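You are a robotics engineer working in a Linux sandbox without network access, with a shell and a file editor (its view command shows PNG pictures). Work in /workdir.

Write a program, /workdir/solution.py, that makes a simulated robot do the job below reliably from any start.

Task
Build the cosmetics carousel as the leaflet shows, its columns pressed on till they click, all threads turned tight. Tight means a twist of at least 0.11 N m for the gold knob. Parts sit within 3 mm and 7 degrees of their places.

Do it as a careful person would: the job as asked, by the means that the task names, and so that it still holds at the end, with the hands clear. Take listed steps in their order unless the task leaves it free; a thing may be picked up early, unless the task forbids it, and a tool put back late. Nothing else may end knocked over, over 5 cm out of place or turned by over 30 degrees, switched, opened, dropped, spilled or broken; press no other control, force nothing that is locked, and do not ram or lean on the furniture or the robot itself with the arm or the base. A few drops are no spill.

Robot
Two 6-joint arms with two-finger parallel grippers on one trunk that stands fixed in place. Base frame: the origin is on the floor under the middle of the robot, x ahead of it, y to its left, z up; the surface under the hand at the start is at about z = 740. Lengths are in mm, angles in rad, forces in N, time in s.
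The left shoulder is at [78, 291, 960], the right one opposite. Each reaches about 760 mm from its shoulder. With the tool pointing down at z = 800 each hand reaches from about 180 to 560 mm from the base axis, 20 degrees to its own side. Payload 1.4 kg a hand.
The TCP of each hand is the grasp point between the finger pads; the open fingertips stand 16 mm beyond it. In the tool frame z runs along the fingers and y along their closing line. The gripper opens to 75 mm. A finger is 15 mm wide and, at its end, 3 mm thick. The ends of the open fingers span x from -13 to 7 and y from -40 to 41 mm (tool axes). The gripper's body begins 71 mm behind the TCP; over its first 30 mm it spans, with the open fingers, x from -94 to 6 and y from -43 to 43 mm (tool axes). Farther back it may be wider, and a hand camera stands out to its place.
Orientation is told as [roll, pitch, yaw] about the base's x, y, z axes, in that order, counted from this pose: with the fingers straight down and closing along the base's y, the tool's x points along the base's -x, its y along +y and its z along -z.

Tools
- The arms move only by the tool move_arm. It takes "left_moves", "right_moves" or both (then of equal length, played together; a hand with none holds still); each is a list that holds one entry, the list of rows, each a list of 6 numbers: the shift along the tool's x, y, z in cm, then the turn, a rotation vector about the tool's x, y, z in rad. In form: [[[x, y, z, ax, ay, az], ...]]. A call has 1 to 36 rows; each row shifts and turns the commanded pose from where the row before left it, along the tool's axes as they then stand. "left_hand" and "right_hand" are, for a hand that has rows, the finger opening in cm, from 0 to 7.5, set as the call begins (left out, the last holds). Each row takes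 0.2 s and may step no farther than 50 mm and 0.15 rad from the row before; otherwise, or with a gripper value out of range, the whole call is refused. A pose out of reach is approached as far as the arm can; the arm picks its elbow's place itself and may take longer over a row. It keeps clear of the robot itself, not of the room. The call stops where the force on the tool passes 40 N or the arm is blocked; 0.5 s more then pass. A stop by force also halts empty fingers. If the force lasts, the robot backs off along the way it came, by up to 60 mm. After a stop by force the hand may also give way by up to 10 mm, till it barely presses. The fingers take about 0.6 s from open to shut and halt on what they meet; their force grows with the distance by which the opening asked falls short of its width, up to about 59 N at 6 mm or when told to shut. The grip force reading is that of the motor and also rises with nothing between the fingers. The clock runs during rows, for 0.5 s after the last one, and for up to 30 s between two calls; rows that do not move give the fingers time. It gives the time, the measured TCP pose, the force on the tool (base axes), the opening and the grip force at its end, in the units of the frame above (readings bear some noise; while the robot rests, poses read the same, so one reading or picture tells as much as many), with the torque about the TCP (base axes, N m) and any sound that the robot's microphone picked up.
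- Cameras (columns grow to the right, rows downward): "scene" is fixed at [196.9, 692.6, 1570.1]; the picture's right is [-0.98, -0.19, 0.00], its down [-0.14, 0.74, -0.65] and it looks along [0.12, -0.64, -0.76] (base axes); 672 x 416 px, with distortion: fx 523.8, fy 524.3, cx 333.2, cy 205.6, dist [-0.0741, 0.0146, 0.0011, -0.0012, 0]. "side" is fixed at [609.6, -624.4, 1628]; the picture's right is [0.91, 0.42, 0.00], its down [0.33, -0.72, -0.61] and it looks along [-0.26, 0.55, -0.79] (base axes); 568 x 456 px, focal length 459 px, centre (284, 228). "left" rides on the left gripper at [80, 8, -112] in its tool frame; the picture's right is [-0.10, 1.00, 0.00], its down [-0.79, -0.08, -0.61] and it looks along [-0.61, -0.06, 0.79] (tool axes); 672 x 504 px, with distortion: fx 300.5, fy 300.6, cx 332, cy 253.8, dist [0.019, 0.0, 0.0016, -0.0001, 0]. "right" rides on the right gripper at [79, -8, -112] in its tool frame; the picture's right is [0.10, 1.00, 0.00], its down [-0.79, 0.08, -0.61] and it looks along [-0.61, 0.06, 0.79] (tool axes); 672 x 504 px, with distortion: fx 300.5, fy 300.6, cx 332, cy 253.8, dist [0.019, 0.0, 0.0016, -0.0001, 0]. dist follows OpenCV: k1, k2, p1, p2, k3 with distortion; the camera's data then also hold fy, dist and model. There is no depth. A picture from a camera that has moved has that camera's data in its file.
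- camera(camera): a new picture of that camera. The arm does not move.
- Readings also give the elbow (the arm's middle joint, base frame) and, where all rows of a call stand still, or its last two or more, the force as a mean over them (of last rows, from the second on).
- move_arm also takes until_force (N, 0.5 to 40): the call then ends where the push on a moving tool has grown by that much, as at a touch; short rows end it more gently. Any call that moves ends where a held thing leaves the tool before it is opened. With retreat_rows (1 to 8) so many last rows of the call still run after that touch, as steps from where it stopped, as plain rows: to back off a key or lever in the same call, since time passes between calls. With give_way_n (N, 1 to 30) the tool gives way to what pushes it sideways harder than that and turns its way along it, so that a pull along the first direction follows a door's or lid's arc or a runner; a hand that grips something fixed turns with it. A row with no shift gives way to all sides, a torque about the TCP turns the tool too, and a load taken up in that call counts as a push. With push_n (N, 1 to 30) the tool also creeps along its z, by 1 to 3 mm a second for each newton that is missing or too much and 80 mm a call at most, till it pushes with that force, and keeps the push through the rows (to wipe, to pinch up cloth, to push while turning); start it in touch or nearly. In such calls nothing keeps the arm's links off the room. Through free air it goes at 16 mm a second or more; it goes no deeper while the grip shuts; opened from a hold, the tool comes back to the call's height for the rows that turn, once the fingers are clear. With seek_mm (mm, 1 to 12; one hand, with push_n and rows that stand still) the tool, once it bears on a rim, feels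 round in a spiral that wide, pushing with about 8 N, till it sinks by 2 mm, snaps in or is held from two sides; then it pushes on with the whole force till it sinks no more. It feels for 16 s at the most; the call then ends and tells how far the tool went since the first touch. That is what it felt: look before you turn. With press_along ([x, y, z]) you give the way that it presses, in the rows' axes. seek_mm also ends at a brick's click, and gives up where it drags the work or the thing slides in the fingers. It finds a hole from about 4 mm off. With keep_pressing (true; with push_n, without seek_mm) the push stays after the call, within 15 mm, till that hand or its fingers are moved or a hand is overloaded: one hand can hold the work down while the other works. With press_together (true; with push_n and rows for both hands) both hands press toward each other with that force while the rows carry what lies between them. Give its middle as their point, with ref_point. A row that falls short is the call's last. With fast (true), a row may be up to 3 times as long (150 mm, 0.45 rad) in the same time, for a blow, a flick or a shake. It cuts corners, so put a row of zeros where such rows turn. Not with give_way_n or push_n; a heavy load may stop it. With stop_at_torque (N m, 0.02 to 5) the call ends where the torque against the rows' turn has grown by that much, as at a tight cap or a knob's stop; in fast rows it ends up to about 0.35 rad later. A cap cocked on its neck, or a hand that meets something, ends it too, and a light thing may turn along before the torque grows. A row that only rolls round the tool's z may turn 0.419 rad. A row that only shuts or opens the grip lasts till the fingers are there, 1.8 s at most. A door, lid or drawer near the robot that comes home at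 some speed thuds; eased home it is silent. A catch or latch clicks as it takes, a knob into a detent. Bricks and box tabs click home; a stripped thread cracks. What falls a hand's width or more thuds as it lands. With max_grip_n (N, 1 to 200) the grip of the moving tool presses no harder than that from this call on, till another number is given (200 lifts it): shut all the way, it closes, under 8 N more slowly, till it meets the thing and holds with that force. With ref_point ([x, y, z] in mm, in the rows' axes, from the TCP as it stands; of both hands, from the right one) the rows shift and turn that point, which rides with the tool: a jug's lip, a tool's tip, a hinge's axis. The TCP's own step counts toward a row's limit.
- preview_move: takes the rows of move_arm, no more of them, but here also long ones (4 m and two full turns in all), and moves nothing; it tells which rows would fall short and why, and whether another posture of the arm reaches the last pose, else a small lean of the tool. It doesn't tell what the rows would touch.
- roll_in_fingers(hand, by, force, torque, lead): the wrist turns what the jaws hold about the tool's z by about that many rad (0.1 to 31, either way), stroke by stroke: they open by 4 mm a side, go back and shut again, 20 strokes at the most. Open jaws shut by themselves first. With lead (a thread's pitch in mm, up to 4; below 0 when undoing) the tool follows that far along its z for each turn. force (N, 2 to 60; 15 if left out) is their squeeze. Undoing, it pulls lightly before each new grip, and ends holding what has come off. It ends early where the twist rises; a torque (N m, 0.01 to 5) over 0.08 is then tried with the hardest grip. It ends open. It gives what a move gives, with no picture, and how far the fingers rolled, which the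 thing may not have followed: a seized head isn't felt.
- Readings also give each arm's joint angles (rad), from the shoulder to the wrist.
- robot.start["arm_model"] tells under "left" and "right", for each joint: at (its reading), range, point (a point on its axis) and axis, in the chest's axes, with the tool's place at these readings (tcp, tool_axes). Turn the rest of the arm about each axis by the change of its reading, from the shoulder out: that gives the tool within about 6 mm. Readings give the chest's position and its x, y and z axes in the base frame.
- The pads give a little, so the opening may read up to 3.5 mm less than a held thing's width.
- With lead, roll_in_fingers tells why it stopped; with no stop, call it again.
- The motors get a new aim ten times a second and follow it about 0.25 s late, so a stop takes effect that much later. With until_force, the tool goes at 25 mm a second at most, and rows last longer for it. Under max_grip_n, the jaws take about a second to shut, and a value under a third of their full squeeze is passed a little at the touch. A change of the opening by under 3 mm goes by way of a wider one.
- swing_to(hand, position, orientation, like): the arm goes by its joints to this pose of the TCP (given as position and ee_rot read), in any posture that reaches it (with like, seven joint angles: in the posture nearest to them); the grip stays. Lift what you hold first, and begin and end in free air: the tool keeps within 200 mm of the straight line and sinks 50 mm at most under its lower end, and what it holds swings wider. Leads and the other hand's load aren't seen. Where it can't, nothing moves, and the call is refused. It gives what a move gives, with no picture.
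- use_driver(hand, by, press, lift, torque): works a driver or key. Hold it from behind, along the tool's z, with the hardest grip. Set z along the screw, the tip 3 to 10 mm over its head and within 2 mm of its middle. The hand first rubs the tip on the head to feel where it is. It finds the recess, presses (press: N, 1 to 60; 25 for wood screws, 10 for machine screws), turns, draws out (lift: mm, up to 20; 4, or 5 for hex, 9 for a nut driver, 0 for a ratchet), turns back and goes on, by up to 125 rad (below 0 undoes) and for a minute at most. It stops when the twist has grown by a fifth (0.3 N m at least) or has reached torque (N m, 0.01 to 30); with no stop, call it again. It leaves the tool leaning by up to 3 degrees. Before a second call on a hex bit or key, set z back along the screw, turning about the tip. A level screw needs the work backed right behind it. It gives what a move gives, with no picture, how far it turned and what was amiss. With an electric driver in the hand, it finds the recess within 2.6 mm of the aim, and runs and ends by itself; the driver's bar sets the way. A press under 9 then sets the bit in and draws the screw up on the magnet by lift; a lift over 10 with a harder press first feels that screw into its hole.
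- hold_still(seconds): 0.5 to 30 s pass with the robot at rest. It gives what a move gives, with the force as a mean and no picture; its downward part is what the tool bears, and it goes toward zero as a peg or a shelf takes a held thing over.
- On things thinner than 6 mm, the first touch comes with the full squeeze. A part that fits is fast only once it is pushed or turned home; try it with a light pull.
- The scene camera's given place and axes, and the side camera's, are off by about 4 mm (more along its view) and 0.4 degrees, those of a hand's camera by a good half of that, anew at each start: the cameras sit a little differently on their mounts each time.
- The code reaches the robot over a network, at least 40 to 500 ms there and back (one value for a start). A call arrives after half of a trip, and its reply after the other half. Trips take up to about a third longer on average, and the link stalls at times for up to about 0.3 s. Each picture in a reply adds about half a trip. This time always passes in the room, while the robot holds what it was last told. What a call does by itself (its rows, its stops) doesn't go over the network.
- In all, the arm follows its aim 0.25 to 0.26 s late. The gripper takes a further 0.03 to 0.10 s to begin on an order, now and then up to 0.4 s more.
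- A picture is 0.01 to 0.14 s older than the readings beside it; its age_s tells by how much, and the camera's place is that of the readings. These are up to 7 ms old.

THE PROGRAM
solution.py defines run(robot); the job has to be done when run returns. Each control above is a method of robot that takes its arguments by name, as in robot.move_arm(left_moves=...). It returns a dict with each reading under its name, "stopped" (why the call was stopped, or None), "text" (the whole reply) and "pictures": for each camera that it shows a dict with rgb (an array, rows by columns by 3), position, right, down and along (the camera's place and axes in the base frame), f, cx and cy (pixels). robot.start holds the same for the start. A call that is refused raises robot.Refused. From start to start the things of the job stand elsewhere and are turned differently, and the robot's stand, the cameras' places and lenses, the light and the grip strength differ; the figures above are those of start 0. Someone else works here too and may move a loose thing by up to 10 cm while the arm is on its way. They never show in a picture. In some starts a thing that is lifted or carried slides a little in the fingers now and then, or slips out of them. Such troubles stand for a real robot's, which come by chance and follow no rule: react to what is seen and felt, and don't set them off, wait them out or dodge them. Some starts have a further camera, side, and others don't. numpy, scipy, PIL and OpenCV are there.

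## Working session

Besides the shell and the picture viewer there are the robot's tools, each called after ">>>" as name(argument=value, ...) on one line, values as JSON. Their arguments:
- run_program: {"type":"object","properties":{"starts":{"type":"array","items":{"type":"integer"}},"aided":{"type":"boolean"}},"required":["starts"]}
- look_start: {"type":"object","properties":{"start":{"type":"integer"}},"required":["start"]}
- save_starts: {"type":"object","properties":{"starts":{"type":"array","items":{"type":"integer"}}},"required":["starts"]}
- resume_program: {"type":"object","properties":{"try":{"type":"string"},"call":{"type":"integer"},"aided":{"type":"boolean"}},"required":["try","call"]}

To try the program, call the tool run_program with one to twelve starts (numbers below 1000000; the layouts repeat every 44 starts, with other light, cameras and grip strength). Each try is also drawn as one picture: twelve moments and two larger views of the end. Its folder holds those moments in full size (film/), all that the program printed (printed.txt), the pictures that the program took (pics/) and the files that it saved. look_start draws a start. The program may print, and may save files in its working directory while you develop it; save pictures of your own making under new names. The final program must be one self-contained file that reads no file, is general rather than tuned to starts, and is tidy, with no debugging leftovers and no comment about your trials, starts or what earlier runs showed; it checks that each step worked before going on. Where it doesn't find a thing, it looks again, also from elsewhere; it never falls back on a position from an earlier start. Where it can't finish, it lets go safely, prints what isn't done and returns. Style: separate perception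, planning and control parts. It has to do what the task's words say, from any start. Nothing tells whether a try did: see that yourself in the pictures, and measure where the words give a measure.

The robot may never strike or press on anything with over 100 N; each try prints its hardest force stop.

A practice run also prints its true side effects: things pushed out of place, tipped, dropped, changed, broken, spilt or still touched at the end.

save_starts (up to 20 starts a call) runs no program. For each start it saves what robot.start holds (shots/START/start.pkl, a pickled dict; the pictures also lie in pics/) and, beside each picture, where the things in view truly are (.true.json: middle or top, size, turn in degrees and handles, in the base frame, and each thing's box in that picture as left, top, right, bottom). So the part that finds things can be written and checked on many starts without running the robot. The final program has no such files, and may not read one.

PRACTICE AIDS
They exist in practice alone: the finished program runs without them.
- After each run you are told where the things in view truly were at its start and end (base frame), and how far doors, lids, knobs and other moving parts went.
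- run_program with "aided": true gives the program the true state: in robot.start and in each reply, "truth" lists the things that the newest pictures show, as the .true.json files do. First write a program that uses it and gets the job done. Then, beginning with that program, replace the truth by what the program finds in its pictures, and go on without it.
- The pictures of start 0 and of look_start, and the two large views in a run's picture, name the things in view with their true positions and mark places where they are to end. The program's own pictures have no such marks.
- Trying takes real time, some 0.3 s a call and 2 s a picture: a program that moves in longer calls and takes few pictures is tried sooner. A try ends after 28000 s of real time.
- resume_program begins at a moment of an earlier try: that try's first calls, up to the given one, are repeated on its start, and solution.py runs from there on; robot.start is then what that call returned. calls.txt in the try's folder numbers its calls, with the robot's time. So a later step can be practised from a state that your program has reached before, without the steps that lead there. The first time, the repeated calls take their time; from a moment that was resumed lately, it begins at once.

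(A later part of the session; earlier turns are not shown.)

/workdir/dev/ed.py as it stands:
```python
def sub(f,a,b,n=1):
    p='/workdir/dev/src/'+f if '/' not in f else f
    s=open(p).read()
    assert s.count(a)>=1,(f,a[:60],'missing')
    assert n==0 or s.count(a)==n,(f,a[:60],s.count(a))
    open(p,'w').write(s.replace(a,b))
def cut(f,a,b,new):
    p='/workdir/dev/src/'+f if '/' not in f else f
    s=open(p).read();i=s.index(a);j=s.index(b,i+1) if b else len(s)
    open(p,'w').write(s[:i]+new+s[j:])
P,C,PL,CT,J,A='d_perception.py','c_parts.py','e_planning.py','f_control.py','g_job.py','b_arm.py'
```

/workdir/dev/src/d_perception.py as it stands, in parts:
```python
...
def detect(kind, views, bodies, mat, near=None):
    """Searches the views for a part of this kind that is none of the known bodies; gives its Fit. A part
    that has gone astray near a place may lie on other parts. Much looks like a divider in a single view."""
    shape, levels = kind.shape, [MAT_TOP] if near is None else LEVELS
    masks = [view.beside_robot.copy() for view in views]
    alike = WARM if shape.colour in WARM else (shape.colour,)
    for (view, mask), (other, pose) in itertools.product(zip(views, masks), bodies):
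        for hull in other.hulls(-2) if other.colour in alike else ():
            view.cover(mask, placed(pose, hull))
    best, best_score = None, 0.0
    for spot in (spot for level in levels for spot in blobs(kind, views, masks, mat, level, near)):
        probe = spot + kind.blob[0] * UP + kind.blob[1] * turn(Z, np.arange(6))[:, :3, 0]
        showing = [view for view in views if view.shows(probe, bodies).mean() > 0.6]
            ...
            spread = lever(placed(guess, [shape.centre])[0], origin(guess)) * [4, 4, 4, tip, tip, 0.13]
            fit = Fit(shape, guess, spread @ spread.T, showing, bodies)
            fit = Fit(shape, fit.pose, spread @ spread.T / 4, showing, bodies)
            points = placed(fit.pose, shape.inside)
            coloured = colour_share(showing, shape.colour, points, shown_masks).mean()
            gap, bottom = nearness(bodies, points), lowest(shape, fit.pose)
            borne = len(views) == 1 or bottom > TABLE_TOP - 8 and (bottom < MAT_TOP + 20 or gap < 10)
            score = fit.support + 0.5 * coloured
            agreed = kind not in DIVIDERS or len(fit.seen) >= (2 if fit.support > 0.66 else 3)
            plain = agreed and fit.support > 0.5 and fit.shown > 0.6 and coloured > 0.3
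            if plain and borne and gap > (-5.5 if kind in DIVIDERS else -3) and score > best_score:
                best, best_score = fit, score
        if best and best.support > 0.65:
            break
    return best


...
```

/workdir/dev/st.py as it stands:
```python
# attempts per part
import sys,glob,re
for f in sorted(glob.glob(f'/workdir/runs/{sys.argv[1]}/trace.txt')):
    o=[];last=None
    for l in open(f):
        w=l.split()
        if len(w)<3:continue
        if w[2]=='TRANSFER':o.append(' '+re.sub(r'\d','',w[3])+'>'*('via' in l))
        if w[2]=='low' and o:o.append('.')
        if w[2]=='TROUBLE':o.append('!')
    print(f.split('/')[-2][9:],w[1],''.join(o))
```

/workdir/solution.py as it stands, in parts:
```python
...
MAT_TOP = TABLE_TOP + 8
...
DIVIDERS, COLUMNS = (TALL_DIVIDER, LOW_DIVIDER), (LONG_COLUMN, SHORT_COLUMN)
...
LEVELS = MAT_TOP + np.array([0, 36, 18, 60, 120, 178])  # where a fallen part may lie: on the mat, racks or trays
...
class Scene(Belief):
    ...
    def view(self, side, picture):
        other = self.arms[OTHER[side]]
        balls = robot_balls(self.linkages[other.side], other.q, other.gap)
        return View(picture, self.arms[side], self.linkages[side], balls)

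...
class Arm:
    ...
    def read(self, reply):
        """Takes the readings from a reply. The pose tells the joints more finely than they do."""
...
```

View /workdir/dev/m.png

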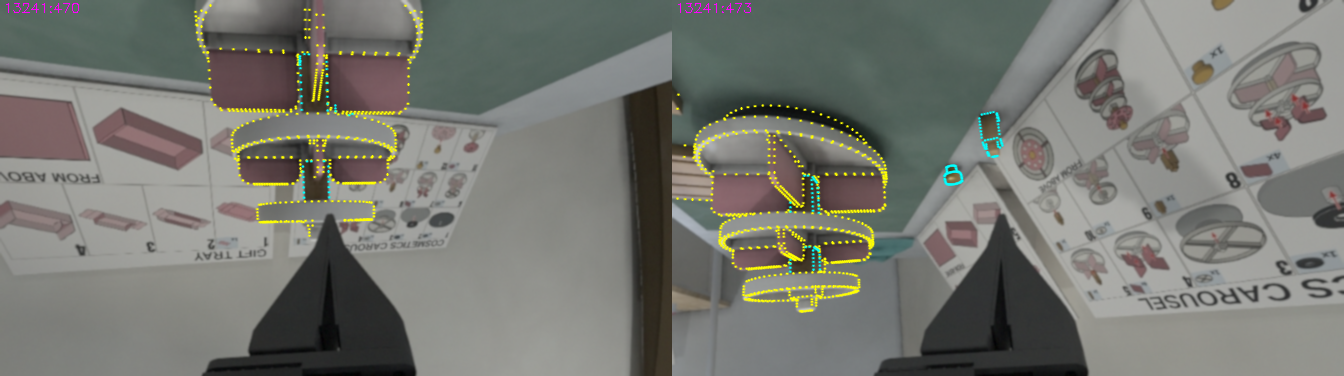

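```bash
cd /workdir; cat > /tmp/e.py <<'EOF'
exec(open('/workdir/dev/ed.py').read())
sub(P,'''may lie on other parts. Much looks like a divider in a single view."""
    shape, levels = kind.shape, [MAT_TOP] if near is None else LEVELS
''','''may lie on other parts. Several views must agree on a divider, which
    much else resembles, and on any part while the search has only just begun."""
    shape, levels = kind.shape, [MAT_TOP] if near is None else LEVELS
    wary = kind in DIVIDERS or len(views) == 2
''')
sub(P,'agreed = kind not in DIVIDERS or len','agreed = not wary or len')
EOF
python /tmp/e.py; python dev/fd.py 018_start13241 022_start26402 021_start17639 | sed 's/array//g'; python dev/mock.py 3; cat dev/src/*.py dev/hooks.py > solution.py; python -c "import solution"; cp -r dev/src dev/src023
```

```text
start13241 473 sc18 2 was [718.  82. 740.] -> None 1s
start13241 555 gk19 2 was [710. -44. 740.] -> None 1s
start26402 134 td5 2 was [426. -91. 752.] -> (([ 436., -111.,  778.]), ([-0. , -0.1,  1. ]), 'sup 0.69 shown 0.73 nv 2') 1s
start17639 340 gk19 2 was [534.  39. 765.] -> (([530.,  26., 764.]), ([-1., -0.,  0.]), 'sup 0.88 shown 1.00 nv 2') 1s
start17639 349 gk19 2 was [529.  26. 764.] -> (([546.,  26., 748.]), ([ 0., -0.,  1.]), 'sup 0.87 shown 1.00 nv 2') 1s
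The carousel is built: its columns have clicked and the knob is tight.
3 41 cpu 982 s 375 107 grR0 scR15> scL0> ltL15 tdR0 tdR7 tdR0 tdL7 lcL15 mtR7 ldR15 ldR7 ldR0 ldR0 scR7 stL21 scR22 bpR15 gkR22 @bpL90 @gkR30 @gkR23
rss 179
```

>>> run_program(starts=[22022,22038,22039,22027,22014,22021,22024,22032,22033,22043,22040,22030])

```text
start 22022: the program ran to its end; ended at 1796 s after 938 calls; force stops 0; side effects: none; picture: runs/023_start22022/film.png
truly, at the start (base frame, mm): carousel foot middle [575.0, -153.0, 766.0], turned -90.0 degrees; glide ring middle [540.0, -308.0, 752.0], turned -90.0 degrees; large round tray middle [644.0, 92.0, 764.0], turned -90.0 degrees; medium round tray middle [665.0, -408.0, 764.0], turned -90.0 degrees; small round tray middle [453.0, 190.0, 764.0], turned 146.0 degrees; brush plate middle [448.0, -466.0, 763.0], turned -41.0 degrees; tall divider middle [445.0, 12.0, 781.0], turned 0.0 degrees; tall divider middle [445.0, -22.0, 781.0], turned 0.0 degrees; tall divider middle [445.0, -56.0, 781.0], turned 0.0 degrees; tall divider middle [445.0, -90.0, 781.0], turned 0.0 degrees; low divider middle [445.0, -198.0, 769.0], turned 0.0 degrees; low divider middle [445.0, -232.0, 769.0], turned 0.0 degrees; low divider middle [445.0, -266.0, 769.0], turned 0.0 degrees; low divider middle [445.0, -300.0, 769.0], turned 0.0 degrees; long bamboo column middle [487.0, 75.0, 787.0], turned 111.0 degrees; short bamboo column middle [695.0, -299.0, 772.0], turned 74.0 degrees
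truly, at the end (base frame, mm): carousel foot middle [575.0, -153.0, 766.0], turned -90.0 degrees; glide ring middle [575.0, -153.0, 768.0], turned -62.0 degrees; large round tray middle [575.0, -153.0, 788.0], turned 175.0 degrees; medium round tray middle [575.0, -153.0, 875.0], turned -5.0 degrees; small round tray middle [574.0, -154.0, 931.0], turned 85.0 degrees; brush plate middle [574.0, -154.0, 986.0], turned -4.0 degrees; tall divider middle [579.0, -103.0, 805.0], turned 85.0 degrees; tall divider middle [570.0, -202.0, 805.0], turned 85.0 degrees; tall divider middle [626.0, -157.0, 805.0], turned -5.0 degrees; tall divider middle [526.0, -149.0, 805.0], turned -5.0 degrees; low divider middle [572.0, -193.0, 879.0], turned 85.0 degrees; low divider middle [578.0, -115.0, 879.0], turned 85.0 degrees; low divider middle [535.0, -150.0, 879.0], turned -5.0 degrees; low divider middle [616.0, -156.0, 879.0], turned -5.0 degrees; long bamboo column middle [575.0, -153.0, 832.0], turned 175.0 degrees; short bamboo column middle [575.0, -153.0, 903.0], turned 85.0 degrees
The carousel is built: its columns have clicked and the knob is tight.
real 6497 cpu 126 sim 1796

start 22038: the program ran to its end; ended at 1422 s after 579 calls; force stops 0; side effects: none; picture: runs/023_start22038/film.png
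truly, at the start (base frame, mm): carousel foot middle [583.0, -15.0, 766.0], turned -170.0 degrees; glide ring middle [480.0, -185.0, 752.0], turned -90.0 degrees; large round tray middle [598.0, 254.0, 764.0], turned -139.0 degrees; medium round tray middle [626.0, -293.0, 764.0], turned -122.0 degrees; small round tray middle [398.0, 228.0, 764.0], turned -87.0 degrees; brush plate middle [421.0, -338.0, 763.0], turned -6.0 degrees; tall divider middle [385.0, 136.0, 781.0], turned 0.0 degrees; tall divider middle [385.0, 102.0, 781.0], turned 0.0 degrees; tall divider middle [385.0, 68.0, 781.0], turned 0.0 degrees; tall divider middle [385.0, 34.0, 781.0], turned 0.0 degrees; low divider middle [385.0, -74.0, 769.0], turned 0.0 degrees; low divider middle [385.0, -108.0, 769.0], turned 0.0 degrees; low divider middle [385.0, -142.0, 769.0], turned 0.0 degrees; low divider middle [385.0, -176.0, 769.0], turned 0.0 degrees; long bamboo column middle [565.0, 97.0, 787.0], turned -157.0 degrees; short bamboo column middle [721.0, -153.0, 754.0], turned -173.0 degrees
truly, at the end (base frame, mm): carousel foot middle [583.0, -15.0, 766.0], turned -170.0 degrees; glide ring middle [583.0, -15.0, 768.0], turned -71.0 degrees; large round tray middle [583.0, -15.0, 788.0], turned -133.0 degrees; medium round tray middle [583.0, -15.0, 875.0], turned -132.0 degrees; small round tray middle [398.0, 228.0, 764.0], turned -87.0 degrees; brush plate middle [421.0, -338.0, 763.0], turned -6.0 degrees; tall divider middle [617.0, 22.0, 805.0], turned 47.0 degrees; tall divider middle [549.0, -51.0, 805.0], turned 47.0 degrees; tall divider middle [620.0, -50.0, 805.0], turned -43.0 degrees; tall divider middle [547.0, 18.0, 805.0], turned -43.0 degrees; low divider middle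 [556.0, -44.0, 879.0], turned 48.0 degrees; low divider middle [553.0, 11.0, 879.0], turned -42.0 degrees; low divider middle [609.0, 14.0, 879.0], turned 48.0 degrees; low divider middle [611.0, -41.0, 879.0], turned -43.0 degrees; long bamboo column middle [583.0, -15.0, 832.0], turned -133.0 degrees; short bamboo column middle [721.0, -153.0, 753.0], turned 147.0 degrees
Trying again: the fingers did not close on the gold knob.
Trying again: the medium tray is not where it was.
Trying again: the low divider does not sit in its place.
Trying again: the low divider is not where it was.
Trying again: no hand can bring the low divider to its place.
Trying again: no hand can bring the low divider to its place.
Trying again: no hand can bring the low divider to its place.
Trying again: no hand can bring the low divider to its place.
Trying again: no hand can bring the low divider to its place.
Trying again: no hand can bring the low divider to its place.
Trying again: no hand can bring the low divider to its place.
Trying again: no hand can bring the low divider to its place.
Trying again: no hand can bring the low divider to its place.
Trying again: no hand can bring the low divider to its place.
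Stopped: the low divider is not in its place. Not done: 1 x low divider, 2 x short column, 1 x small tray, 1 x brush plate, 1 x gold knob, tightening the knob.
real 3486 cpu 186 sim 1422

start 22039: the program ran to its end; ended at 1491 s after 613 calls; force stops 0; side effects: none; picture: runs/023_start22039/film.png
truly, at the start (base frame, mm): carousel foot middle [517.0, -104.0, 766.0], turned -89.0 degrees; glide ring middle [580.0, -230.0, 752.0], turned -46.0 degrees; large round tray middle [602.0, 237.0, 764.0], turned 105.0 degrees; medium round tray middle [614.0, -356.0, 764.0], turned -89.0 degrees; small round tray middle [401.0, 232.0, 764.0], turned 1.0 degrees; brush plate middle [372.0, -409.0, 763.0], turned -42.0 degrees; tall divider middle [383.0, 59.0, 781.0], turned 1.0 degrees; tall divider middle [384.0, 25.0, 781.0], turned 1.0 degrees; tall divider middle [385.0, -9.0, 781.0], turned 1.0 degrees; tall divider middle [386.0, -43.0, 781.0], turned 1.0 degrees; low divider middle [389.0, -151.0, 769.0], turned 1.0 degrees; low divider middle [389.0, -185.0, 769.0], turned 1.0 degrees; low divider middle [390.0, -219.0, 769.0], turned 1.0 degrees; low divider middle [391.0, -253.0, 769.0], turned 1.0 degrees; long bamboo column middle [462.0, -266.0, 787.0], turned -103.0 degrees; short bamboo column middle [721.0, -154.0, 751.0], turned -148.0 degrees
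truly, at the end (base frame, mm): carousel foot middle [517.0, -104.0, 766.0], turned -89.0 degrees; glide ring middle [517.0, -103.0, 768.0], turned -19.0 degrees; large round tray middle [517.0, -104.0, 788.0], turned 48.0 degrees; medium round tray middle [517.0, -104.0, 875.0], turned -134.0 degrees; small round tray middle [517.0, -104.0, 931.0], turned -137.0 degrees; brush plate middle [372.0, -409.0, 763.0], turned -42.0 degrees; tall divider middle [550.0, -67.0, 805.0], turned 49.0 degrees; tall divider middle [484.0, -142.0, 805.0], turned 49.0 degrees; tall divider middle [555.0, -137.0, 805.0], turned -42.0 degrees; tall divider middle [481.0, -72.0, 805.0], turned -41.0 degrees; low divider middle [489.0, -77.0, 879.0], turned -44.0 degrees; low divider middle [545.0, -131.0, 879.0], turned -44.0 degrees; low divider middle [490.0, -131.0, 879.0], turned -134.0 degrees; low divider middle [545.0, -76.0, 879.0], turned -134.0 degrees; long bamboo column middle [517.0, -104.0, 832.0], turned -131.0 degrees; short bamboo column middle [721.0, -154.0, 751.0], turned -148.0 degrees
Trying again: the short column is out of reach.
Trying again: no hand can bring the short column to its place.
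Trying again: no hand can bring the short column to its place.
Trying again: the short column is out of reach.
Trying again: no hand can bring the short column to its place.
Trying again: the short column is out of reach.
Trying again: no hand can bring the short column to its place.
Trying again: no hand can bring the short column to its place.
Trying again: the short column is out of reach.
Trying again: no hand can bring the short column to its place.
Trying again: the short column is out of reach.
Trying again: no hand can bring the short column to its place.
Trying again: no hand can bring the short column to its place.
Stopped: the short column is not in its place. Not done: 1 x short column, 1 x brush plate, 1 x gold knob, tightening the knob.
real 4087 cpu 272 sim 1491

start 22027: the program ran to its end; ended at 1607 s after 753 calls; force stops 0; side effects: none; picture: runs/023_start22027/film.png
truly, at the start (base frame, mm): carousel foot middle [457.0, 16.0, 766.0], turned -90.0 degrees; glide ring middle [421.0, -139.0, 752.0], turned -90.0 degrees; large round tray middle [565.0, 302.0, 764.0], turned 95.0 degrees; medium round tray middle [580.0, -215.0, 764.0], turned -20.0 degrees; small round tray middle [383.0, 291.0, 764.0], turned -180.0 degrees; brush plate middle [347.0, -258.0, 763.0], turned -90.0 degrees; tall divider middle [328.0, 183.0, 781.0], turned 0.0 degrees; tall divider middle [328.0, 149.0, 781.0], turned 0.0 degrees; tall divider middle [328.0, 115.0, 781.0], turned 0.0 degrees; tall divider middle [327.0, 81.0, 781.0], turned 0.0 degrees; low divider middle [327.0, -27.0, 769.0], turned 0.0 degrees; low divider middle [326.0, -61.0, 769.0], turned 0.0 degrees; low divider middle [326.0, -95.0, 769.0], turned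 0.0 degrees; low divider middle [326.0, -129.0, 769.0], turned 0.0 degrees; long bamboo column middle [564.0, 81.0, 787.0], turned -136.0 degrees; short bamboo column middle [635.0, 135.0, 772.0], turned -107.0 degrees
truly, at the end (base frame, mm): carousel foot middle [457.0, 16.0, 766.0], turned -90.0 degrees; glide ring middle [457.0, 16.0, 768.0], turned -74.0 degrees; large round tray middle [457.0, 16.0, 788.0], turned 10.0 degrees; medium round tray middle [457.0, 16.0, 875.0], turned 10.0 degrees; small round tray middle [457.0, 16.0, 931.0], turned 99.0 degrees; brush plate middle [457.0, 16.0, 986.0], turned -170.0 degrees; tall divider middle [466.0, -33.0, 805.0], turned -80.0 degrees; tall divider middle [506.0, 25.0, 805.0], turned 10.0 degrees; tall divider middle [408.0, 7.0, 805.0], turned 10.0 degrees; tall divider middle [448.0, 65.0, 805.0], turned -80.0 degrees; low divider middle [419.0, 9.0, 879.0], turned 10.0 degrees; low divider middle [450.0, 56.0, 879.0], turned -80.0 degrees; low divider middle [463.0, -22.0, 879.0], turned -80.0 degrees; low divider middle [495.0, 23.0, 879.0], turned 10.0 degrees; long bamboo column middle [457.0, 16.0, 832.0], turned -80.0 degrees; short bamboo column middle [457.0, 16.0, 959.0], turned -171.0 degrees
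The carousel is built: its columns have clicked and the knob is tight.
real 6042 cpu 90 sim 1607

start 22014: the program ran to its end; ended at 1658 s after 822 calls; force stops 0; side effects: none; picture: runs/023_start22014/film.png
truly, at the start (base frame, mm): carousel foot middle [365.0, -130.0, 766.0], turned -90.0 degrees; glide ring middle [537.0, -320.0, 752.0], turned -135.0 degrees; large round tray middle [443.0, 157.0, 764.0], turned -175.0 degrees; medium round tray middle [486.0, -466.0, 764.0], turned -178.0 degrees; small round tray middle [270.0, 226.0, 764.0], turned 180.0 degrees; brush plate middle [216.0, -399.0, 763.0], turned 36.0 degrees; tall divider middle [235.0, 36.0, 781.0], turned 0.0 degrees; tall divider middle [235.0, 2.0, 781.0], turned 0.0 degrees; tall divider middle [235.0, -32.0, 781.0], turned 0.0 degrees; tall divider middle [235.0, -66.0, 781.0], turned 0.0 degrees; low divider middle [235.0, -174.0, 769.0], turned 0.0 degrees; low divider middle [235.0, -208.0, 769.0], turned 0.0 degrees; low divider middle [235.0, -242.0, 769.0], turned 0.0 degrees; low divider middle [235.0, -276.0, 769.0], turned 0.0 degrees; long bamboo column middle [411.0, 23.0, 787.0], turned -83.0 degrees; short bamboo column middle [564.0, -131.0, 764.0], turned -11.0 degrees
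truly, at the end (base frame, mm): carousel foot middle [365.0, -130.0, 766.0], turned -90.0 degrees; glide ring middle [365.0, -130.0, 768.0], turned -95.0 degrees; large round tray middle [365.0, -130.0, 788.0], turned 142.0 degrees; medium round tray middle [365.0, -131.0, 875.0], turned -128.0 degrees; small round tray middle [364.0, -131.0, 931.0], turned 141.0 degrees; brush plate middle [364.0, -131.0, 986.0], turned -128.0 degrees; tall divider middle [403.0, -160.0, 805.0], turned -38.0 degrees; tall divider middle [326.0, -100.0, 805.0], turned 142.0 degrees; tall divider middle [396.0, -90.0, 805.0], turned 52.0 degrees; tall divider middle [334.0, -169.0, 805.0], turned 52.0 degrees; low divider middle [341.0, -161.0, 879.0], turned 52.0 degrees; low divider middle [389.0, -99.0, 879.0], turned 52.0 degrees; low divider middle [334.0, -107.0, 879.0], turned 142.0 degrees; low divider middle [395.0, -155.0, 879.0], turned -38.0 degrees; long bamboo column middle [365.0, -130.0, 832.0], turned -38.0 degrees; short bamboo column middle [364.0, -131.0, 959.0], turned -38.0 degrees
Trying again: the tall divider does not go in.
The carousel is built: its columns have clicked and the knob is tight.
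real 5848 cpu 94 sim 1658

start 22021: the program ran to its end; ended at 1739 s after 815 calls; force stops 0; side effects: none; picture: runs/023_start22021/film.png
truly, at the start (base frame, mm): carousel foot middle [495.0, -19.0, 766.0], turned -95.0 degrees; glide ring middle [488.0, -147.0, 752.0], turned -89.0 degrees; large round tray middle [482.0, 297.0, 764.0], turned -12.0 degrees; medium round tray middle [479.0, -327.0, 764.0], turned -127.0 degrees; small round tray middle [270.0, 249.0, 764.0], turned -14.0 degrees; brush plate middle [270.0, -364.0, 763.0], turned 170.0 degrees; tall divider middle [285.0, 136.0, 781.0], turned 0.0 degrees; tall divider middle [285.0, 102.0, 781.0], turned 0.0 degrees; tall divider middle [285.0, 68.0, 781.0], turned 0.0 degrees; tall divider middle [285.0, 34.0, 781.0], turned 0.0 degrees; low divider middle [285.0, -74.0, 769.0], turned 0.0 degrees; low divider middle [285.0, -108.0, 769.0], turned 0.0 degrees; low divider middle [285.0, -142.0, 769.0], turned 0.0 degrees; low divider middle [285.0, -176.0, 769.0], turned 0.0 degrees; long bamboo column middle [616.0, -51.0, 779.0], turned 161.0 degrees; short bamboo column middle [621.0, -254.0, 751.0], turned -19.0 degrees
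truly, at the end (base frame, mm): carousel foot middle [495.0, -19.0, 766.0], turned -95.0 degrees; glide ring middle [495.0, -20.0, 768.0], turned -66.0 degrees; large round tray middle [495.0, -20.0, 788.0], turned 58.0 degrees; medium round tray middle [495.0, -20.0, 875.0], turned -32.0 degrees; small round tray middle [495.0, -20.0, 931.0], turned -32.0 degrees; brush plate middle [494.0, -20.0, 986.0], turned -32.0 degrees; tall divider middle [522.0, 23.0, 805.0], turned 58.0 degrees; tall divider middle [453.0, 7.0, 805.0], turned 148.0 degrees; tall divider middle [537.0, -45.0, 805.0], turned 148.0 degrees; tall divider middle [470.0, -61.0, 805.0], turned 58.0 degrees; low divider middle [530.0, -41.0, 879.0], turned -32.0 degrees; low divider middle [474.0, -54.0, 879.0], turned 58.0 degrees; low divider middle [461.0, 1.0, 879.0], turned 149.0 degrees; low divider middle [516.0, 14.0, 879.0], turned 58.0 degrees; long bamboo column middle [495.0, -20.0, 832.0], turned 148.0 degrees; short bamboo column middle [495.0, -20.0, 959.0], turned 58.0 degrees
The carousel is built: its columns have clicked and the knob is tight.
real 6411 cpu 100 sim 1739

start 22024: the program ran to its end; ended at 1752 s after 886 calls; force stops 0; side effects: none; picture: runs/023_start22024/film.png
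truly, at the start (base frame, mm): carousel foot middle [520.0, 17.0, 766.0], turned -90.0 degrees; glide ring middle [371.0, -207.0, 752.0], turned 143.0 degrees; large round tray middle [595.0, 328.0, 764.0], turned -27.0 degrees; medium round tray middle [644.0, -276.0, 764.0], turned 2.0 degrees; small round tray middle [382.0, 342.0, 764.0], turned -1.0 degrees; brush plate middle [486.0, -250.0, 763.0], turned 12.0 degrees; tall divider middle [389.0, 182.0, 781.0], turned 0.0 degrees; tall divider middle [389.0, 148.0, 781.0], turned 0.0 degrees; tall divider middle [389.0, 114.0, 781.0], turned 0.0 degrees; tall divider middle [390.0, 80.0, 781.0], turned 0.0 degrees; low divider middle [390.0, -28.0, 769.0], turned 0.0 degrees; low divider middle [390.0, -62.0, 769.0], turned 0.0 degrees; low divider middle [391.0, -96.0, 769.0], turned 0.0 degrees; low divider middle [391.0, -130.0, 769.0], turned 0.0 degrees; long bamboo column middle [642.0, -164.0, 787.0], turned -80.0 degrees; short bamboo column middle [606.0, -118.0, 772.0], turned 27.0 degrees
truly, at the end (base frame, mm): carousel foot middle [520.0, 17.0, 766.0], turned -90.0 degrees; glide ring middle [520.0, 17.0, 768.0], turned 160.0 degrees; large round tray middle [521.0, 17.0, 788.0], turned -8.0 degrees; medium round tray middle [521.0, 17.0, 875.0], turned -7.0 degrees; small round tray middle [521.0, 18.0, 931.0], turned -9.0 degrees; brush plate middle [521.0, 18.0, 986.0], turned -11.0 degrees; tall divider middle [527.0, 67.0, 805.0], turned -98.0 degrees; tall divider middle [514.0, -31.0, 805.0], turned 83.0 degrees; tall divider middle [569.0, 11.0, 805.0], turned -8.0 degrees; tall divider middle [472.0, 24.0, 805.0], turned -8.0 degrees; low divider middle [483.0, 23.0, 879.0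], turned -7.0 degrees; low divider middle [516.0, -22.0, 879.0], turned 83.0 degrees; low divider middle [561.0, 12.0, 879.0], turned -7.0 degrees; low divider middle [526.0, 56.0, 879.0], turned 83.0 degrees; long bamboo column middle [521.0, 17.0, 832.0], turned -98.0 degrees; short bamboo column middle [521.0, 18.0, 959.0], turned -9.0 degrees
Trying again: the brush plate is not where it was.
Trying again: the gold knob is not where it was.
Trying again: the gold knob is not where it was.
Trying again: the gold knob is out of reach.
Trying again: the gold knob is not where it was.
Trying again: the gold knob is not where it was.
Trying again: the gold knob is not where it was.
The carousel is built: its columns have clicked and the knob is tight.
real 6234 cpu 194 sim 1752

start 22032: the program ran to its end; ended at 1545 s after 788 calls; force stops 0; side effects: none; picture: runs/023_start22032/film.png
truly, at the start (base frame, mm): carousel foot middle [515.0, -31.0, 766.0], turned -89.0 degrees; glide ring middle [516.0, -155.0, 752.0], turned -170.0 degrees; large round tray middle [599.0, 230.0, 764.0], turned 165.0 degrees; medium round tray middle [609.0, -284.0, 764.0], turned -89.0 degrees; small round tray middle [414.0, 287.0, 764.0], turned -178.0 degrees; brush plate middle [388.0, -323.0, 763.0], turned -39.0 degrees; tall divider middle [382.0, 133.0, 781.0], turned 1.0 degrees; tall divider middle [383.0, 99.0, 781.0], turned 1.0 degrees; tall divider middle [383.0, 65.0, 781.0], turned 1.0 degrees; tall divider middle [384.0, 31.0, 781.0], turned 1.0 degrees; low divider middle [386.0, -77.0, 769.0], turned 1.0 degrees; low divider middle [386.0, -111.0, 769.0], turned 1.0 degrees; low divider middle [387.0, -145.0, 769.0], turned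 1.0 degrees; low divider middle [388.0, -179.0, 769.0], turned 1.0 degrees; long bamboo column middle [626.0, 72.0, 787.0], turned 45.0 degrees; short bamboo column middle [694.0, -46.0, 772.0], turned 22.0 degrees
truly, at the end (base frame, mm): carousel foot middle [515.0, -31.0, 766.0], turned -89.0 degrees; glide ring middle [515.0, -31.0, 768.0], turned -163.0 degrees; large round tray middle [515.0, -30.0, 788.0], turned -179.0 degrees; medium round tray middle [515.0, -30.0, 875.0], turned -90.0 degrees; small round tray middle [514.0, -30.0, 931.0], turned -179.0 degrees; brush plate middle [514.0, -30.0, 986.0], turned 0.0 degrees; tall divider middle [515.0, -81.0, 805.0], turned 91.0 degrees; tall divider middle [514.0, 19.0, 805.0], turned -89.0 degrees; tall divider middle [565.0, -30.0, 805.0], turned 1.0 degrees; tall divider middle [466.0, -31.0, 805.0], turned 1.0 degrees; low divider middle [476.0, -31.0, 879.0], turned 0.0 degrees; low divider middle [554.0, -30.0, 879.0], turned 0.0 degrees; low divider middle [514.0, 10.0, 879.0], turned -90.0 degrees; low divider middle [515.0, -70.0, 879.0], turned 90.0 degrees; long bamboo column middle [515.0, -30.0, 832.0], turned 91.0 degrees; short bamboo column middle [514.0, -30.0, 903.0], turned 1.0 degrees
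The carousel is built: its columns have clicked and the knob is tight.
real 5793 cpu 99 sim 1545

start 22033: the program ran to its end; ended at 1567 s after 748 calls; force stops 0; side effects: none; picture: runs/023_start22033/film.png
truly, at the start (base frame, mm): carousel foot middle [415.0, -80.0, 766.0], turned -90.0 degrees; glide ring middle [380.0, -235.0, 752.0], turned -90.0 degrees; large round tray middle [482.0, 212.0, 764.0], turned 17.0 degrees; medium round tray middle [446.0, -403.0, 764.0], turned -174.0 degrees; small round tray middle [288.0, 202.0, 764.0], turned -180.0 degrees; brush plate middle [259.0, -344.0, 763.0], turned -142.0 degrees; tall divider middle [285.0, 86.0, 781.0], turned 0.0 degrees; tall divider middle [285.0, 52.0, 781.0], turned 0.0 degrees; tall divider middle [285.0, 18.0, 781.0], turned 0.0 degrees; tall divider middle [285.0, -16.0, 781.0], turned 0.0 degrees; low divider middle [285.0, -124.0, 769.0], turned 0.0 degrees; low divider middle [285.0, -158.0, 769.0], turned 0.0 degrees; low divider middle [285.0, -192.0, 769.0], turned 0.0 degrees; low divider middle [285.0, -226.0, 769.0], turned 0.0 degrees; long bamboo column middle [590.0, -92.0, 787.0], turned 139.0 degrees; short bamboo column middle [573.0, -238.0, 772.0], turned 49.0 degrees
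truly, at the end (base frame, mm): carousel foot middle [415.0, -80.0, 766.0], turned -90.0 degrees; large round tray middle [414.0, -80.0, 788.0], turned -86.0 degrees; medium round tray middle [414.0, -80.0, 875.0], turned -177.0 degrees; small round tray middle [414.0, -80.0, 931.0], turned 93.0 degrees; brush plate middle [413.0, -80.0, 986.0], turned -177.0 degrees; tall divider middle [411.0, -30.0, 805.0], turned -86.0 degrees; tall divider middle [466.0, -77.0, 805.0], turned 4.0 degrees; tall divider middle [418.0, -130.0, 805.0], turned 94.0 degrees; tall divider middle [364.0, -83.0, 805.0], turned 4.0 degrees; low divider middle [376.0, -83.0, 879.0], turned 4.0 degrees; low divider middle [416.0, -121.0, 879.0], turned 93.0 degrees; low divider middle [411.0, -41.0, 879.0], turned 93.0 degrees; low divider middle [453.0, -78.0, 879.0], turned 3.0 degrees; long bamboo column middle [414.0, -80.0, 832.0], turned 94.0 degrees; short bamboo column middle [414.0, -80.0, 959.0], turned 3.0 degrees; short bamboo column middle [414.0, -80.0, 903.0], turned -87.0 degrees
Trying again: the fingers did not close on the glide ring.
Trying again: the glide ring is not where it was.
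The carousel is built: its columns have clicked and the knob is tight.
real 5634 cpu 86 sim 1567

start 22043: the program ran to its end; ended at 1510 s after 727 calls; force stops 0; side effects: none; picture: runs/023_start22043/film.png
truly, at the start (base frame, mm): carousel foot middle [414.0, -178.0, 766.0], turned -90.0 degrees; glide ring middle [392.0, -377.0, 752.0], turned 174.0 degrees; large round tray middle [502.0, 127.0, 764.0], turned -81.0 degrees; medium round tray middle [531.0, -434.0, 764.0], turned -157.0 degrees; small round tray middle [312.0, 126.0, 764.0], turned 22.0 degrees; brush plate middle [272.0, -497.0, 763.0], turned -168.0 degrees; tall divider middle [285.0, -12.0, 781.0], turned 0.0 degrees; tall divider middle [285.0, -46.0, 781.0], turned 0.0 degrees; tall divider middle [285.0, -80.0, 781.0], turned 0.0 degrees; tall divider middle [284.0, -114.0, 781.0], turned 0.0 degrees; low divider middle [284.0, -222.0, 769.0], turned 0.0 degrees; low divider middle [284.0, -256.0, 769.0], turned 0.0 degrees; low divider middle [284.0, -290.0, 769.0], turned 0.0 degrees; low divider middle [283.0, -324.0, 769.0], turned 0.0 degrees; long bamboo column middle [580.0, -151.0, 787.0], turned -153.0 degrees; short bamboo column middle [364.0, -72.0, 772.0], turned -124.0 degrees
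truly, at the end (base frame, mm): carousel foot middle [414.0, -178.0, 766.0], turned -90.0 degrees; glide ring middle [414.0, -178.0, 768.0], turned -141.0 degrees; large round tray middle [414.0, -178.0, 788.0], turned -20.0 degrees; medium round tray middle [414.0, -178.0, 875.0], turned 160.0 degrees; small round tray middle [415.0, -179.0, 931.0], turned -22.0 degrees; brush plate middle [414.0, -179.0, 986.0], turned -112.0 degrees; tall divider middle [432.0, -131.0, 805.0], turned 69.0 degrees; tall divider middle [460.0, -195.0, 805.0], turned -20.0 degrees; tall divider middle [397.0, -225.0, 805.0], turned 70.0 degrees; tall divider middle [368.0, -161.0, 805.0], turned -20.0 degrees; low divider middle [378.0, -165.0, 879.0], turned -20.0 degrees; low divider middle [401.0, -215.0, 879.0], turned 70.0 degrees; low divider middle [428.0, -141.0, 879.0], turned 70.0 degrees; low divider middle [451.0, -192.0, 879.0], turned -21.0 degrees; long bamboo column middle [414.0, -178.0, 832.0], turned 160.0 degrees; short bamboo column middle [415.0, -179.0, 959.0], turned 158.0 degrees
Trying again: the large tray has slipped.
The carousel is built: its columns have clicked and the knob is tight.
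real 5600 cpu 96 sim 1510

start 22040: the program ran to its end; ended at 1602 s after 746 calls; force stops 0; side effects: none; picture: runs/023_start22040/film.png
truly, at the start (base frame, mm): carousel foot middle [428.0, -50.0, 766.0], turned -89.0 degrees; glide ring middle [558.0, -65.0, 752.0], turned -107.0 degrees; large round tray middle [496.0, 289.0, 764.0], turned 61.0 degrees; medium round tray middle [546.0, -335.0, 764.0], turned 100.0 degrees; small round tray middle [299.0, 288.0, 764.0], turned -167.0 degrees; brush plate middle [379.0, -303.0, 763.0], turned 4.0 degrees; tall divider middle [295.0, 115.0, 781.0], turned 1.0 degrees; tall divider middle [296.0, 81.0, 781.0], turned 1.0 degrees; tall divider middle [296.0, 47.0, 781.0], turned 1.0 degrees; tall divider middle [297.0, 13.0, 781.0], turned 1.0 degrees; low divider middle [298.0, -95.0, 769.0], turned 1.0 degrees; low divider middle [299.0, -129.0, 769.0], turned 1.0 degrees; low divider middle [299.0, -163.0, 769.0], turned 1.0 degrees; low divider middle [299.0, -197.0, 769.0], turned 1.0 degrees; long bamboo column middle [310.0, 181.0, 787.0], turned -122.0 degrees; short bamboo column middle [381.0, 66.0, 772.0], turned -115.0 degrees
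truly, at the end (base frame, mm): carousel foot middle [428.0, -50.0, 766.0], turned -89.0 degrees; glide ring middle [428.0, -50.0, 768.0], turned -42.0 degrees; large round tray middle [428.0, -50.0, 788.0], turned 96.0 degrees; medium round tray middle [428.0, -50.0, 875.0], turned 98.0 degrees; small round tray middle [428.0, -50.0, 931.0], turned 98.0 degrees; brush plate middle [428.0, -51.0, 986.0], turned 8.0 degrees; tall divider middle [477.0, -45.0, 805.0], turned 6.0 degrees; tall divider middle [423.0, 1.0, 805.0], turned 96.0 degrees; tall divider middle [433.0, -99.0, 805.0], turned 96.0 degrees; tall divider middle [379.0, -55.0, 805.0], turned 6.0 degrees; low divider middle [390.0, -55.0, 879.0], turned 8.0 degrees; low divider middle [434.0, -89.0, 879.0], turned 98.0 degrees; low divider middle [467.0, -45.0, 879.0], turned 8.0 degrees; low divider middle [423.0, -11.0, 879.0], turned 98.0 degrees; long bamboo column middle [428.0, -50.0, 832.0], turned -174.0 degrees; short bamboo column middle [428.0, -50.0, 903.0], turned -172.0 degrees
Trying again: the glide ring is not where it was.
Trying again: the right arm stopped: stopped in row 16 (right hand): the held thing left the tool; the commanded pose is now the measured one.
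The carousel is built: its columns have clicked and the knob is tight.
real 5897 cpu 87 sim 1602

start 22030: the program ran to its end; ended at 1538 s after 747 calls; force stops 0; side effects: none; picture: runs/023_start22030/film.png
truly, at the start (base frame, mm): carousel foot middle [389.0, -137.0, 766.0], turned -91.0 degrees; glide ring middle [330.0, -285.0, 752.0], turned -90.0 degrees; large round tray middle [435.0, 115.0, 764.0], turned -90.0 degrees; medium round tray middle [498.0, -399.0, 764.0], turned -171.0 degrees; small round tray middle [232.0, 193.0, 764.0], turned 102.0 degrees; brush plate middle [261.0, -446.0, 763.0], turned 164.0 degrees; tall divider middle [235.0, 36.0, 781.0], turned 0.0 degrees; tall divider middle [235.0, 2.0, 781.0], turned 0.0 degrees; tall divider middle [235.0, -32.0, 781.0], turned 0.0 degrees; tall divider middle [235.0, -66.0, 781.0], turned 0.0 degrees; low divider middle [235.0, -174.0, 769.0], turned 0.0 degrees; low divider middle [235.0, -208.0, 769.0], turned 0.0 degrees; low divider middle [235.0, -242.0, 769.0], turned 0.0 degrees; low divider middle [235.0, -276.0, 769.0], turned 0.0 degrees; long bamboo column middle [510.0, -71.0, 787.0], turned -176.0 degrees; short bamboo column middle [563.0, -221.0, 764.0], turned -80.0 degrees
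truly, at the end (base frame, mm): carousel foot middle [389.0, -137.0, 766.0], turned -91.0 degrees; glide ring middle [389.0, -137.0, 768.0], turned -57.0 degrees; large round tray middle [389.0, -137.0, 788.0], turned 103.0 degrees; medium round tray middle [389.0, -137.0, 875.0], turned 102.0 degrees; small round tray middle [389.0, -137.0, 931.0], turned 12.0 degrees; brush plate middle [389.0, -138.0, 986.0], turned -78.0 degrees; tall divider middle [437.0, -126.0, 805.0], turned 13.0 degrees; tall divider middle [401.0, -185.0, 805.0], turned -77.0 degrees; tall divider middle [342.0, -148.0, 805.0], turned 13.0 degrees; tall divider middle [378.0, -89.0, 805.0], turned -77.0 degrees; low divider middle [380.0, -97.0, 879.0], turned -78.0 degrees; low divider middle [349.0, -146.0, 879.0], turned 12.0 degrees; low divider middle [429.0, -128.0, 879.0], turned 12.0 degrees; low divider middle [398.0, -176.0, 879.0], turned -77.0 degrees; long bamboo column middle [389.0, -137.0, 832.0], turned 103.0 degrees; short bamboo column middle [389.0, -137.0, 959.0], turned -78.0 degrees
Trying again: the right arm stopped: out of reach.
Trying again: the right arm stopped: out of reach.
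Trying again: the right arm stopped: out of reach.
Trying again: the fingers did not close on the medium tray.
Trying again: the fingers did not close on the medium tray.
Stopped: the tall divider does not sit in its place. Not done: 1 x tall divider.
real 5681 cpu 89 sim 1538
```

```bash
cd /workdir; python dev/st.py '023_*'; for r in 22038 22039; do echo == $r; grep -v "turns\|  look\|press\|CHECK\|  grip\|  low\|  short\|ACROSS\| OK\|REPLY" runs/023_start$r/trace.txt | sed 's/array//g'| cut -c1-130 | grep -v "TRANSFER \(td\|lt\|gr\)" | head -56; done
```

```text
22014 1650s  gr. lt. td. td. td......!. td. lc. mt. ld. ld. ld. ld. sc. st. sc. bp. gk. bp gk gk
22021 1733s  gr. lt. td. td. td. td. lc. mt. ld. ld. mt ld. ld> ld. sc. st. sc> sc. bp.. gk. bp gk gk
22022 1789s  gr. sc> gk> lc> lt> lt. td. td. lt td. td. lc. mt. ld. ld. mt ld. ld. sc.. st. sc. bp. gk. bp gk gk
22024 1747s  gr. lt. td. td. td. td. lc. mt. ld. ld. ld. ld. sc. st. sc. bp! bp. gk! gk! gk>! gk! gk>! gk! gk. bp gk gk
22027 1599s  gr. lt. td. td. td. td. lc. mt. ld. ld. ld. ld. sc. st. sc. bp. gk. bp gk gk
22030 1533s  gr. lt. td. td. td. td. lc. mt. ld. ld. ld. ld! ld! ld! mt! mt! mt ld. sc. st. sc. bp. gk. bp gk gk!
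22032 1538s  gr. sc> lt. td. td. td. td. lc. mt. ld. ld. ld. ld. sc. st. sc.. bp. gk. bp gk gk
22033 1560s  gr! gr! gr. lt. td. td. td. td. lc. mt. ld. ld. ld. ld. sc. st. sc. bp. gk. bp gk gk
22038 1410s  gr. gk>! gk> lt. td. td. lt td. td. lc. mt! mt. ld. ld. ld. ld.! ld!!!!!!!!!!!!
22039 1473s  gr. lt. td. td. td. td. lc. mt. ld. ld. ld. ld. sc>! sc> sc. st.! st! sc>!! sc>!!! sc>!! sc>!!!!
22040 1595s  gr! gr. lt. td. td. td. td. lc. mt. ld. ld. ld. ld. sc. st. sc. bp! bp. gk. bp gk gk
22043 1505s  gr. lt! lt. td. td. td. td. lc. mt. ld. ld. ld. ld. sc. st. sc. bp. gk. bp gk gk
== 22038
56 162s TRANSFER gk19 [713. -36. 766.] r 15 tilt 60  incl -38 via [-1.  0.  0.]
63 204s TROUBLE the fingers did not close on the gold knob
63 204s TRANSFER gk19 [714. -34. 767.] r 15 tilt 59  incl -31 via [-1.  0.  0.]
195 520s SPIN -48
264 671s TRANSFER lc16 [555.  93. 748.] l 22 tilt 45  incl 0 
287 723s TRANSFER mt2 [ 615. -298.  748.] r 14 tilt 38  incl -1 
290 729s TROUBLE the medium tray is not where it was
296 744s SEARCH mt2 (([ 541., -234.,  748.]), ([ 0., -0.,  1.]))
296 744s TRANSFER mt2 [ 541. -234.  748.] r 14 tilt 38  incl 0 
319 795s TRANSFER ld10 [374. -78. 753.] r 4 tilt 29  incl -2 
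366 888s TRANSFER ld11 [ 374. -112.  752.] l 4 tilt 37  incl -1 
407 966s TRANSFER ld12 [ 373. -144.  752.] r 4 tilt 45  incl 2 
453 1058s TRANSFER ld13 [ 373. -176.  752.] l 4 tilt 52  incl 1 
491 1132s TROUBLE the low divider does not sit in its place
493 1141s TRANSFER ld13 [597. -47. 857.] l 4 tilt 52  incl 4 
499 1152s TROUBLE the low divider is not where it was
507 1175s SEARCH ld13 None
510 1181s SEARCH ld13 None
513 1189s SEARCH ld13 None
518 1205s SEARCH ld13 None
523 1220s SEARCH ld13 (([ 771., -327.,  750.]), ([-0.03,  0.82,  0.57]))
523 1220s TROUBLE no hand can bring the low divider to its place
529 1244s TROUBLE no hand can bring the low divider to its place
535 1265s TROUBLE no hand can bring the low divider to its place
541 1284s TROUBLE no hand can bring the low divider to its place
547 1304s TROUBLE no hand can bring the low divider to its place
553 1324s TROUBLE no hand can bring the low divider to its place
559 1345s TROUBLE no hand can bring the low divider to its place
565 1365s TROUBLE no hand can bring the low divider to its place
571 1388s TROUBLE no hand can bring the low divider to its place
577 1410s TROUBLE no hand can bring the low divider to its place
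577 1410s TROUBLE the low divider is not in its place
== 22039
62 170s SEARCH gk19 (([547.,  26., 748.]), ([ 0., -0.,  1.]))
239 503s TRANSFER lc16 [ 466. -267.  748.] r 22 tilt 22  incl 0 
256 541s TRANSFER mt2 [ 618. -358.  748.] r 14 tilt 30  incl 0 
287 604s TRANSFER ld10 [ 392. -152.  752.] r 4 tilt 22  incl 0 
327 674s TRANSFER ld11 [ 392. -186.  751.] r 4 tilt 30  incl 0 
367 747s TRANSFER ld12 [ 393. -219.  751.] r 4 tilt 15  incl 0 
410 829s TRANSFER ld13 [ 394. -253.  751.] r 4 tilt 15  incl 0 
440 903s TRANSFER sc17 [ 712. -135.  751.] r 49 tilt 46  incl 0 via [-1.  0.  0.]
444 914s TROUBLE the short column is out of reach
444 914s TRANSFER sc18 [ 706. -301.  750.] r 22 tilt 47  incl -1 via [-1.  0.  0.]
464 995s TRANSFER sc18 [356. 112. 757.] l 22 tilt 20  incl 0 
493 1056s TRANSFER st14 [405. 233. 748.] r 14 tilt 45  incl 0 
519 1116s TROUBLE no hand can bring the short column to its place
525 1142s SEARCH sc17 (([ 711., -134.,  750.]), ([-1.  ,  0.01, -0.01]))
528 1150s SEARCH sc17 (([ 711., -135.,  751.]), ([-1.  ,  0.01, -0.01]))
531 1159s TRANSFER st14 [ 520. -104.  914.] r 14 tilt 45  incl 0 
542 1186s SPIN -48
545 1190s TROUBLE no hand can bring the short column to its place
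551 1214s SEARCH sc17 (([ 712., -135.,  751.]), ([-1.  ,  0.01, -0.01]))
554 1222s SEARCH sc17 (([ 711., -136.,  752.]), ([-1.  ,  0.03, -0.01]))
554 1222s TRANSFER sc17 [ 711. -136.  752.] r 49 tilt 46  incl 1 via [-1.  0.  0.]
557 1238s TROUBLE the short column is out of reach
557 1238s TROUBLE no hand can bring the short column to its place
563 1265s SEARCH sc17 (([ 712., -135.,  751.]), ([-1.  ,  0.01, -0.02]))
566 1273s SEARCH sc17 (([ 712., -135.,  750.]), ([-1.  ,  0.02, -0.01]))
566 1273s TRANSFER sc17 [ 712. -135.  750.] r 49 tilt 46  incl 0 via [-1.  0.  0.]
569 1293s TROUBLE the short column is out of reach
569 1293s TROUBLE no hand can bring the short column to its place
575 1318s SEARCH sc17 (([ 712., -134.,  750.]), ([-1.  ,  0.01, -0.02]))
578 1327s SEARCH sc17 (([ 712., -135.,  750.]), ([-1.  ,  0.01, -0.01]))
578 1327s TROUBLE no hand can bring the short column to its place
584 1356s SEARCH sc17 (([ 712., -134.,  750.]), ([-1.  ,  0.02, -0.01]))
587 1365s SEARCH sc17 (([ 712., -134.,  750.]), ([-1.  ,  0.02,  0.  ]))
587 1365s TRANSFER sc17 [ 712. -134.  750.] r 49 tilt 46  incl 0 via [-1.  0.  0.]
590 1385s TROUBLE the short column is out of reach
590 1385s TROUBLE no hand can bring the short column to its place
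596 1413s SEARCH sc17 (([ 712., -134.,  750.]), ([-1.  ,  0.01, -0.01]))
599 1422s SEARCH sc17 (([ 711., -136.,  751.]), ([-1.  ,  0.02, -0.  ]))
599 1422s TRANSFER sc17 [ 711. -136.  751.] r 49 tilt 46  incl 0 via [-1.  0.  0.]
602 1440s TROUBLE the short column is out of reach
602 1440s TROUBLE no hand can bring the short column to its place
608 1465s SEARCH sc17 (([ 712., -135.,  751.]), ([-1.  ,  0.01, -0.01]))
611 1473s SEARCH sc17 (([ 712., -135.,  750.]), ([-1.  ,  0.02, -0.01]))
611 1473s TROUBLE no hand can bring the short column to its place
611 1473s TROUBLE the short column is not in its place
```

```bash
cd /workdir; awk '$1>=453 && $1<=505' runs/023_start22038/trace.txt | grep -v turns| cut -c1-140; python dev/sh.py 023_start22038 484 487 491 496 499 504 raw 484 487 491
```

```text
453 1058s TRANSFER ld13 [ 373. -176.  752.] l 4 tilt 52  incl 1 
456 1065s   look l mt2:77/100
458 1071s   grip (0, 200) 3.1
460 1074s   look l mt2:78/100 ld13*:91/62
466 1092s   look r mt2:64/34 ld13*:70/81
466 1092s ACROSS True [ 0.62 -0.06  0.45 -0.05 -0.43 -0.18]
467 1092s   look r mt2:68/33 ld13*:74/81
468 1092s   look l mt2:67/52 ld13*!:0/0
470 1096s   look r mt2:78/33 ld13*:71/83
471 1096s   look l mt2:61/53 ld13*!:0/0
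474 1104s   low 0.5
476 1106s   look r mt2!:72/30 ld13*:75/40
477 1106s   look l mt2:75/57 ld13*!:0/0
477 1106s   short 0.7 [-0.2  0.5  0.1]
477 1106s   short 0.7 [-0.2  0.5  0.1]
478 1110s   press 4 [ 2.7 -1.5  3.3]
480 1113s   grip (17.1,) 17.1
482 1116s   look r mt2!:57/28
483 1116s   look l mt2:77/68
486 1124s   look r mt2!:29/28
487 1124s   look l mt2:62/30
490 1132s   look r mt2!:27/28
491 1132s   look l mt2!:73/33
491 1132s TROUBLE the low divider does not sit in its place
493 1141s TRANSFER ld13 [597. -47. 857.] l 4 tilt 52  incl 4 
496 1146s   look l mt2:73/71
499 1152s   look l mt2:66/24
499 1152s TROUBLE the low divider is not where it was
504 1167s   look r mt2!:85/30 ld13!:0/0
```

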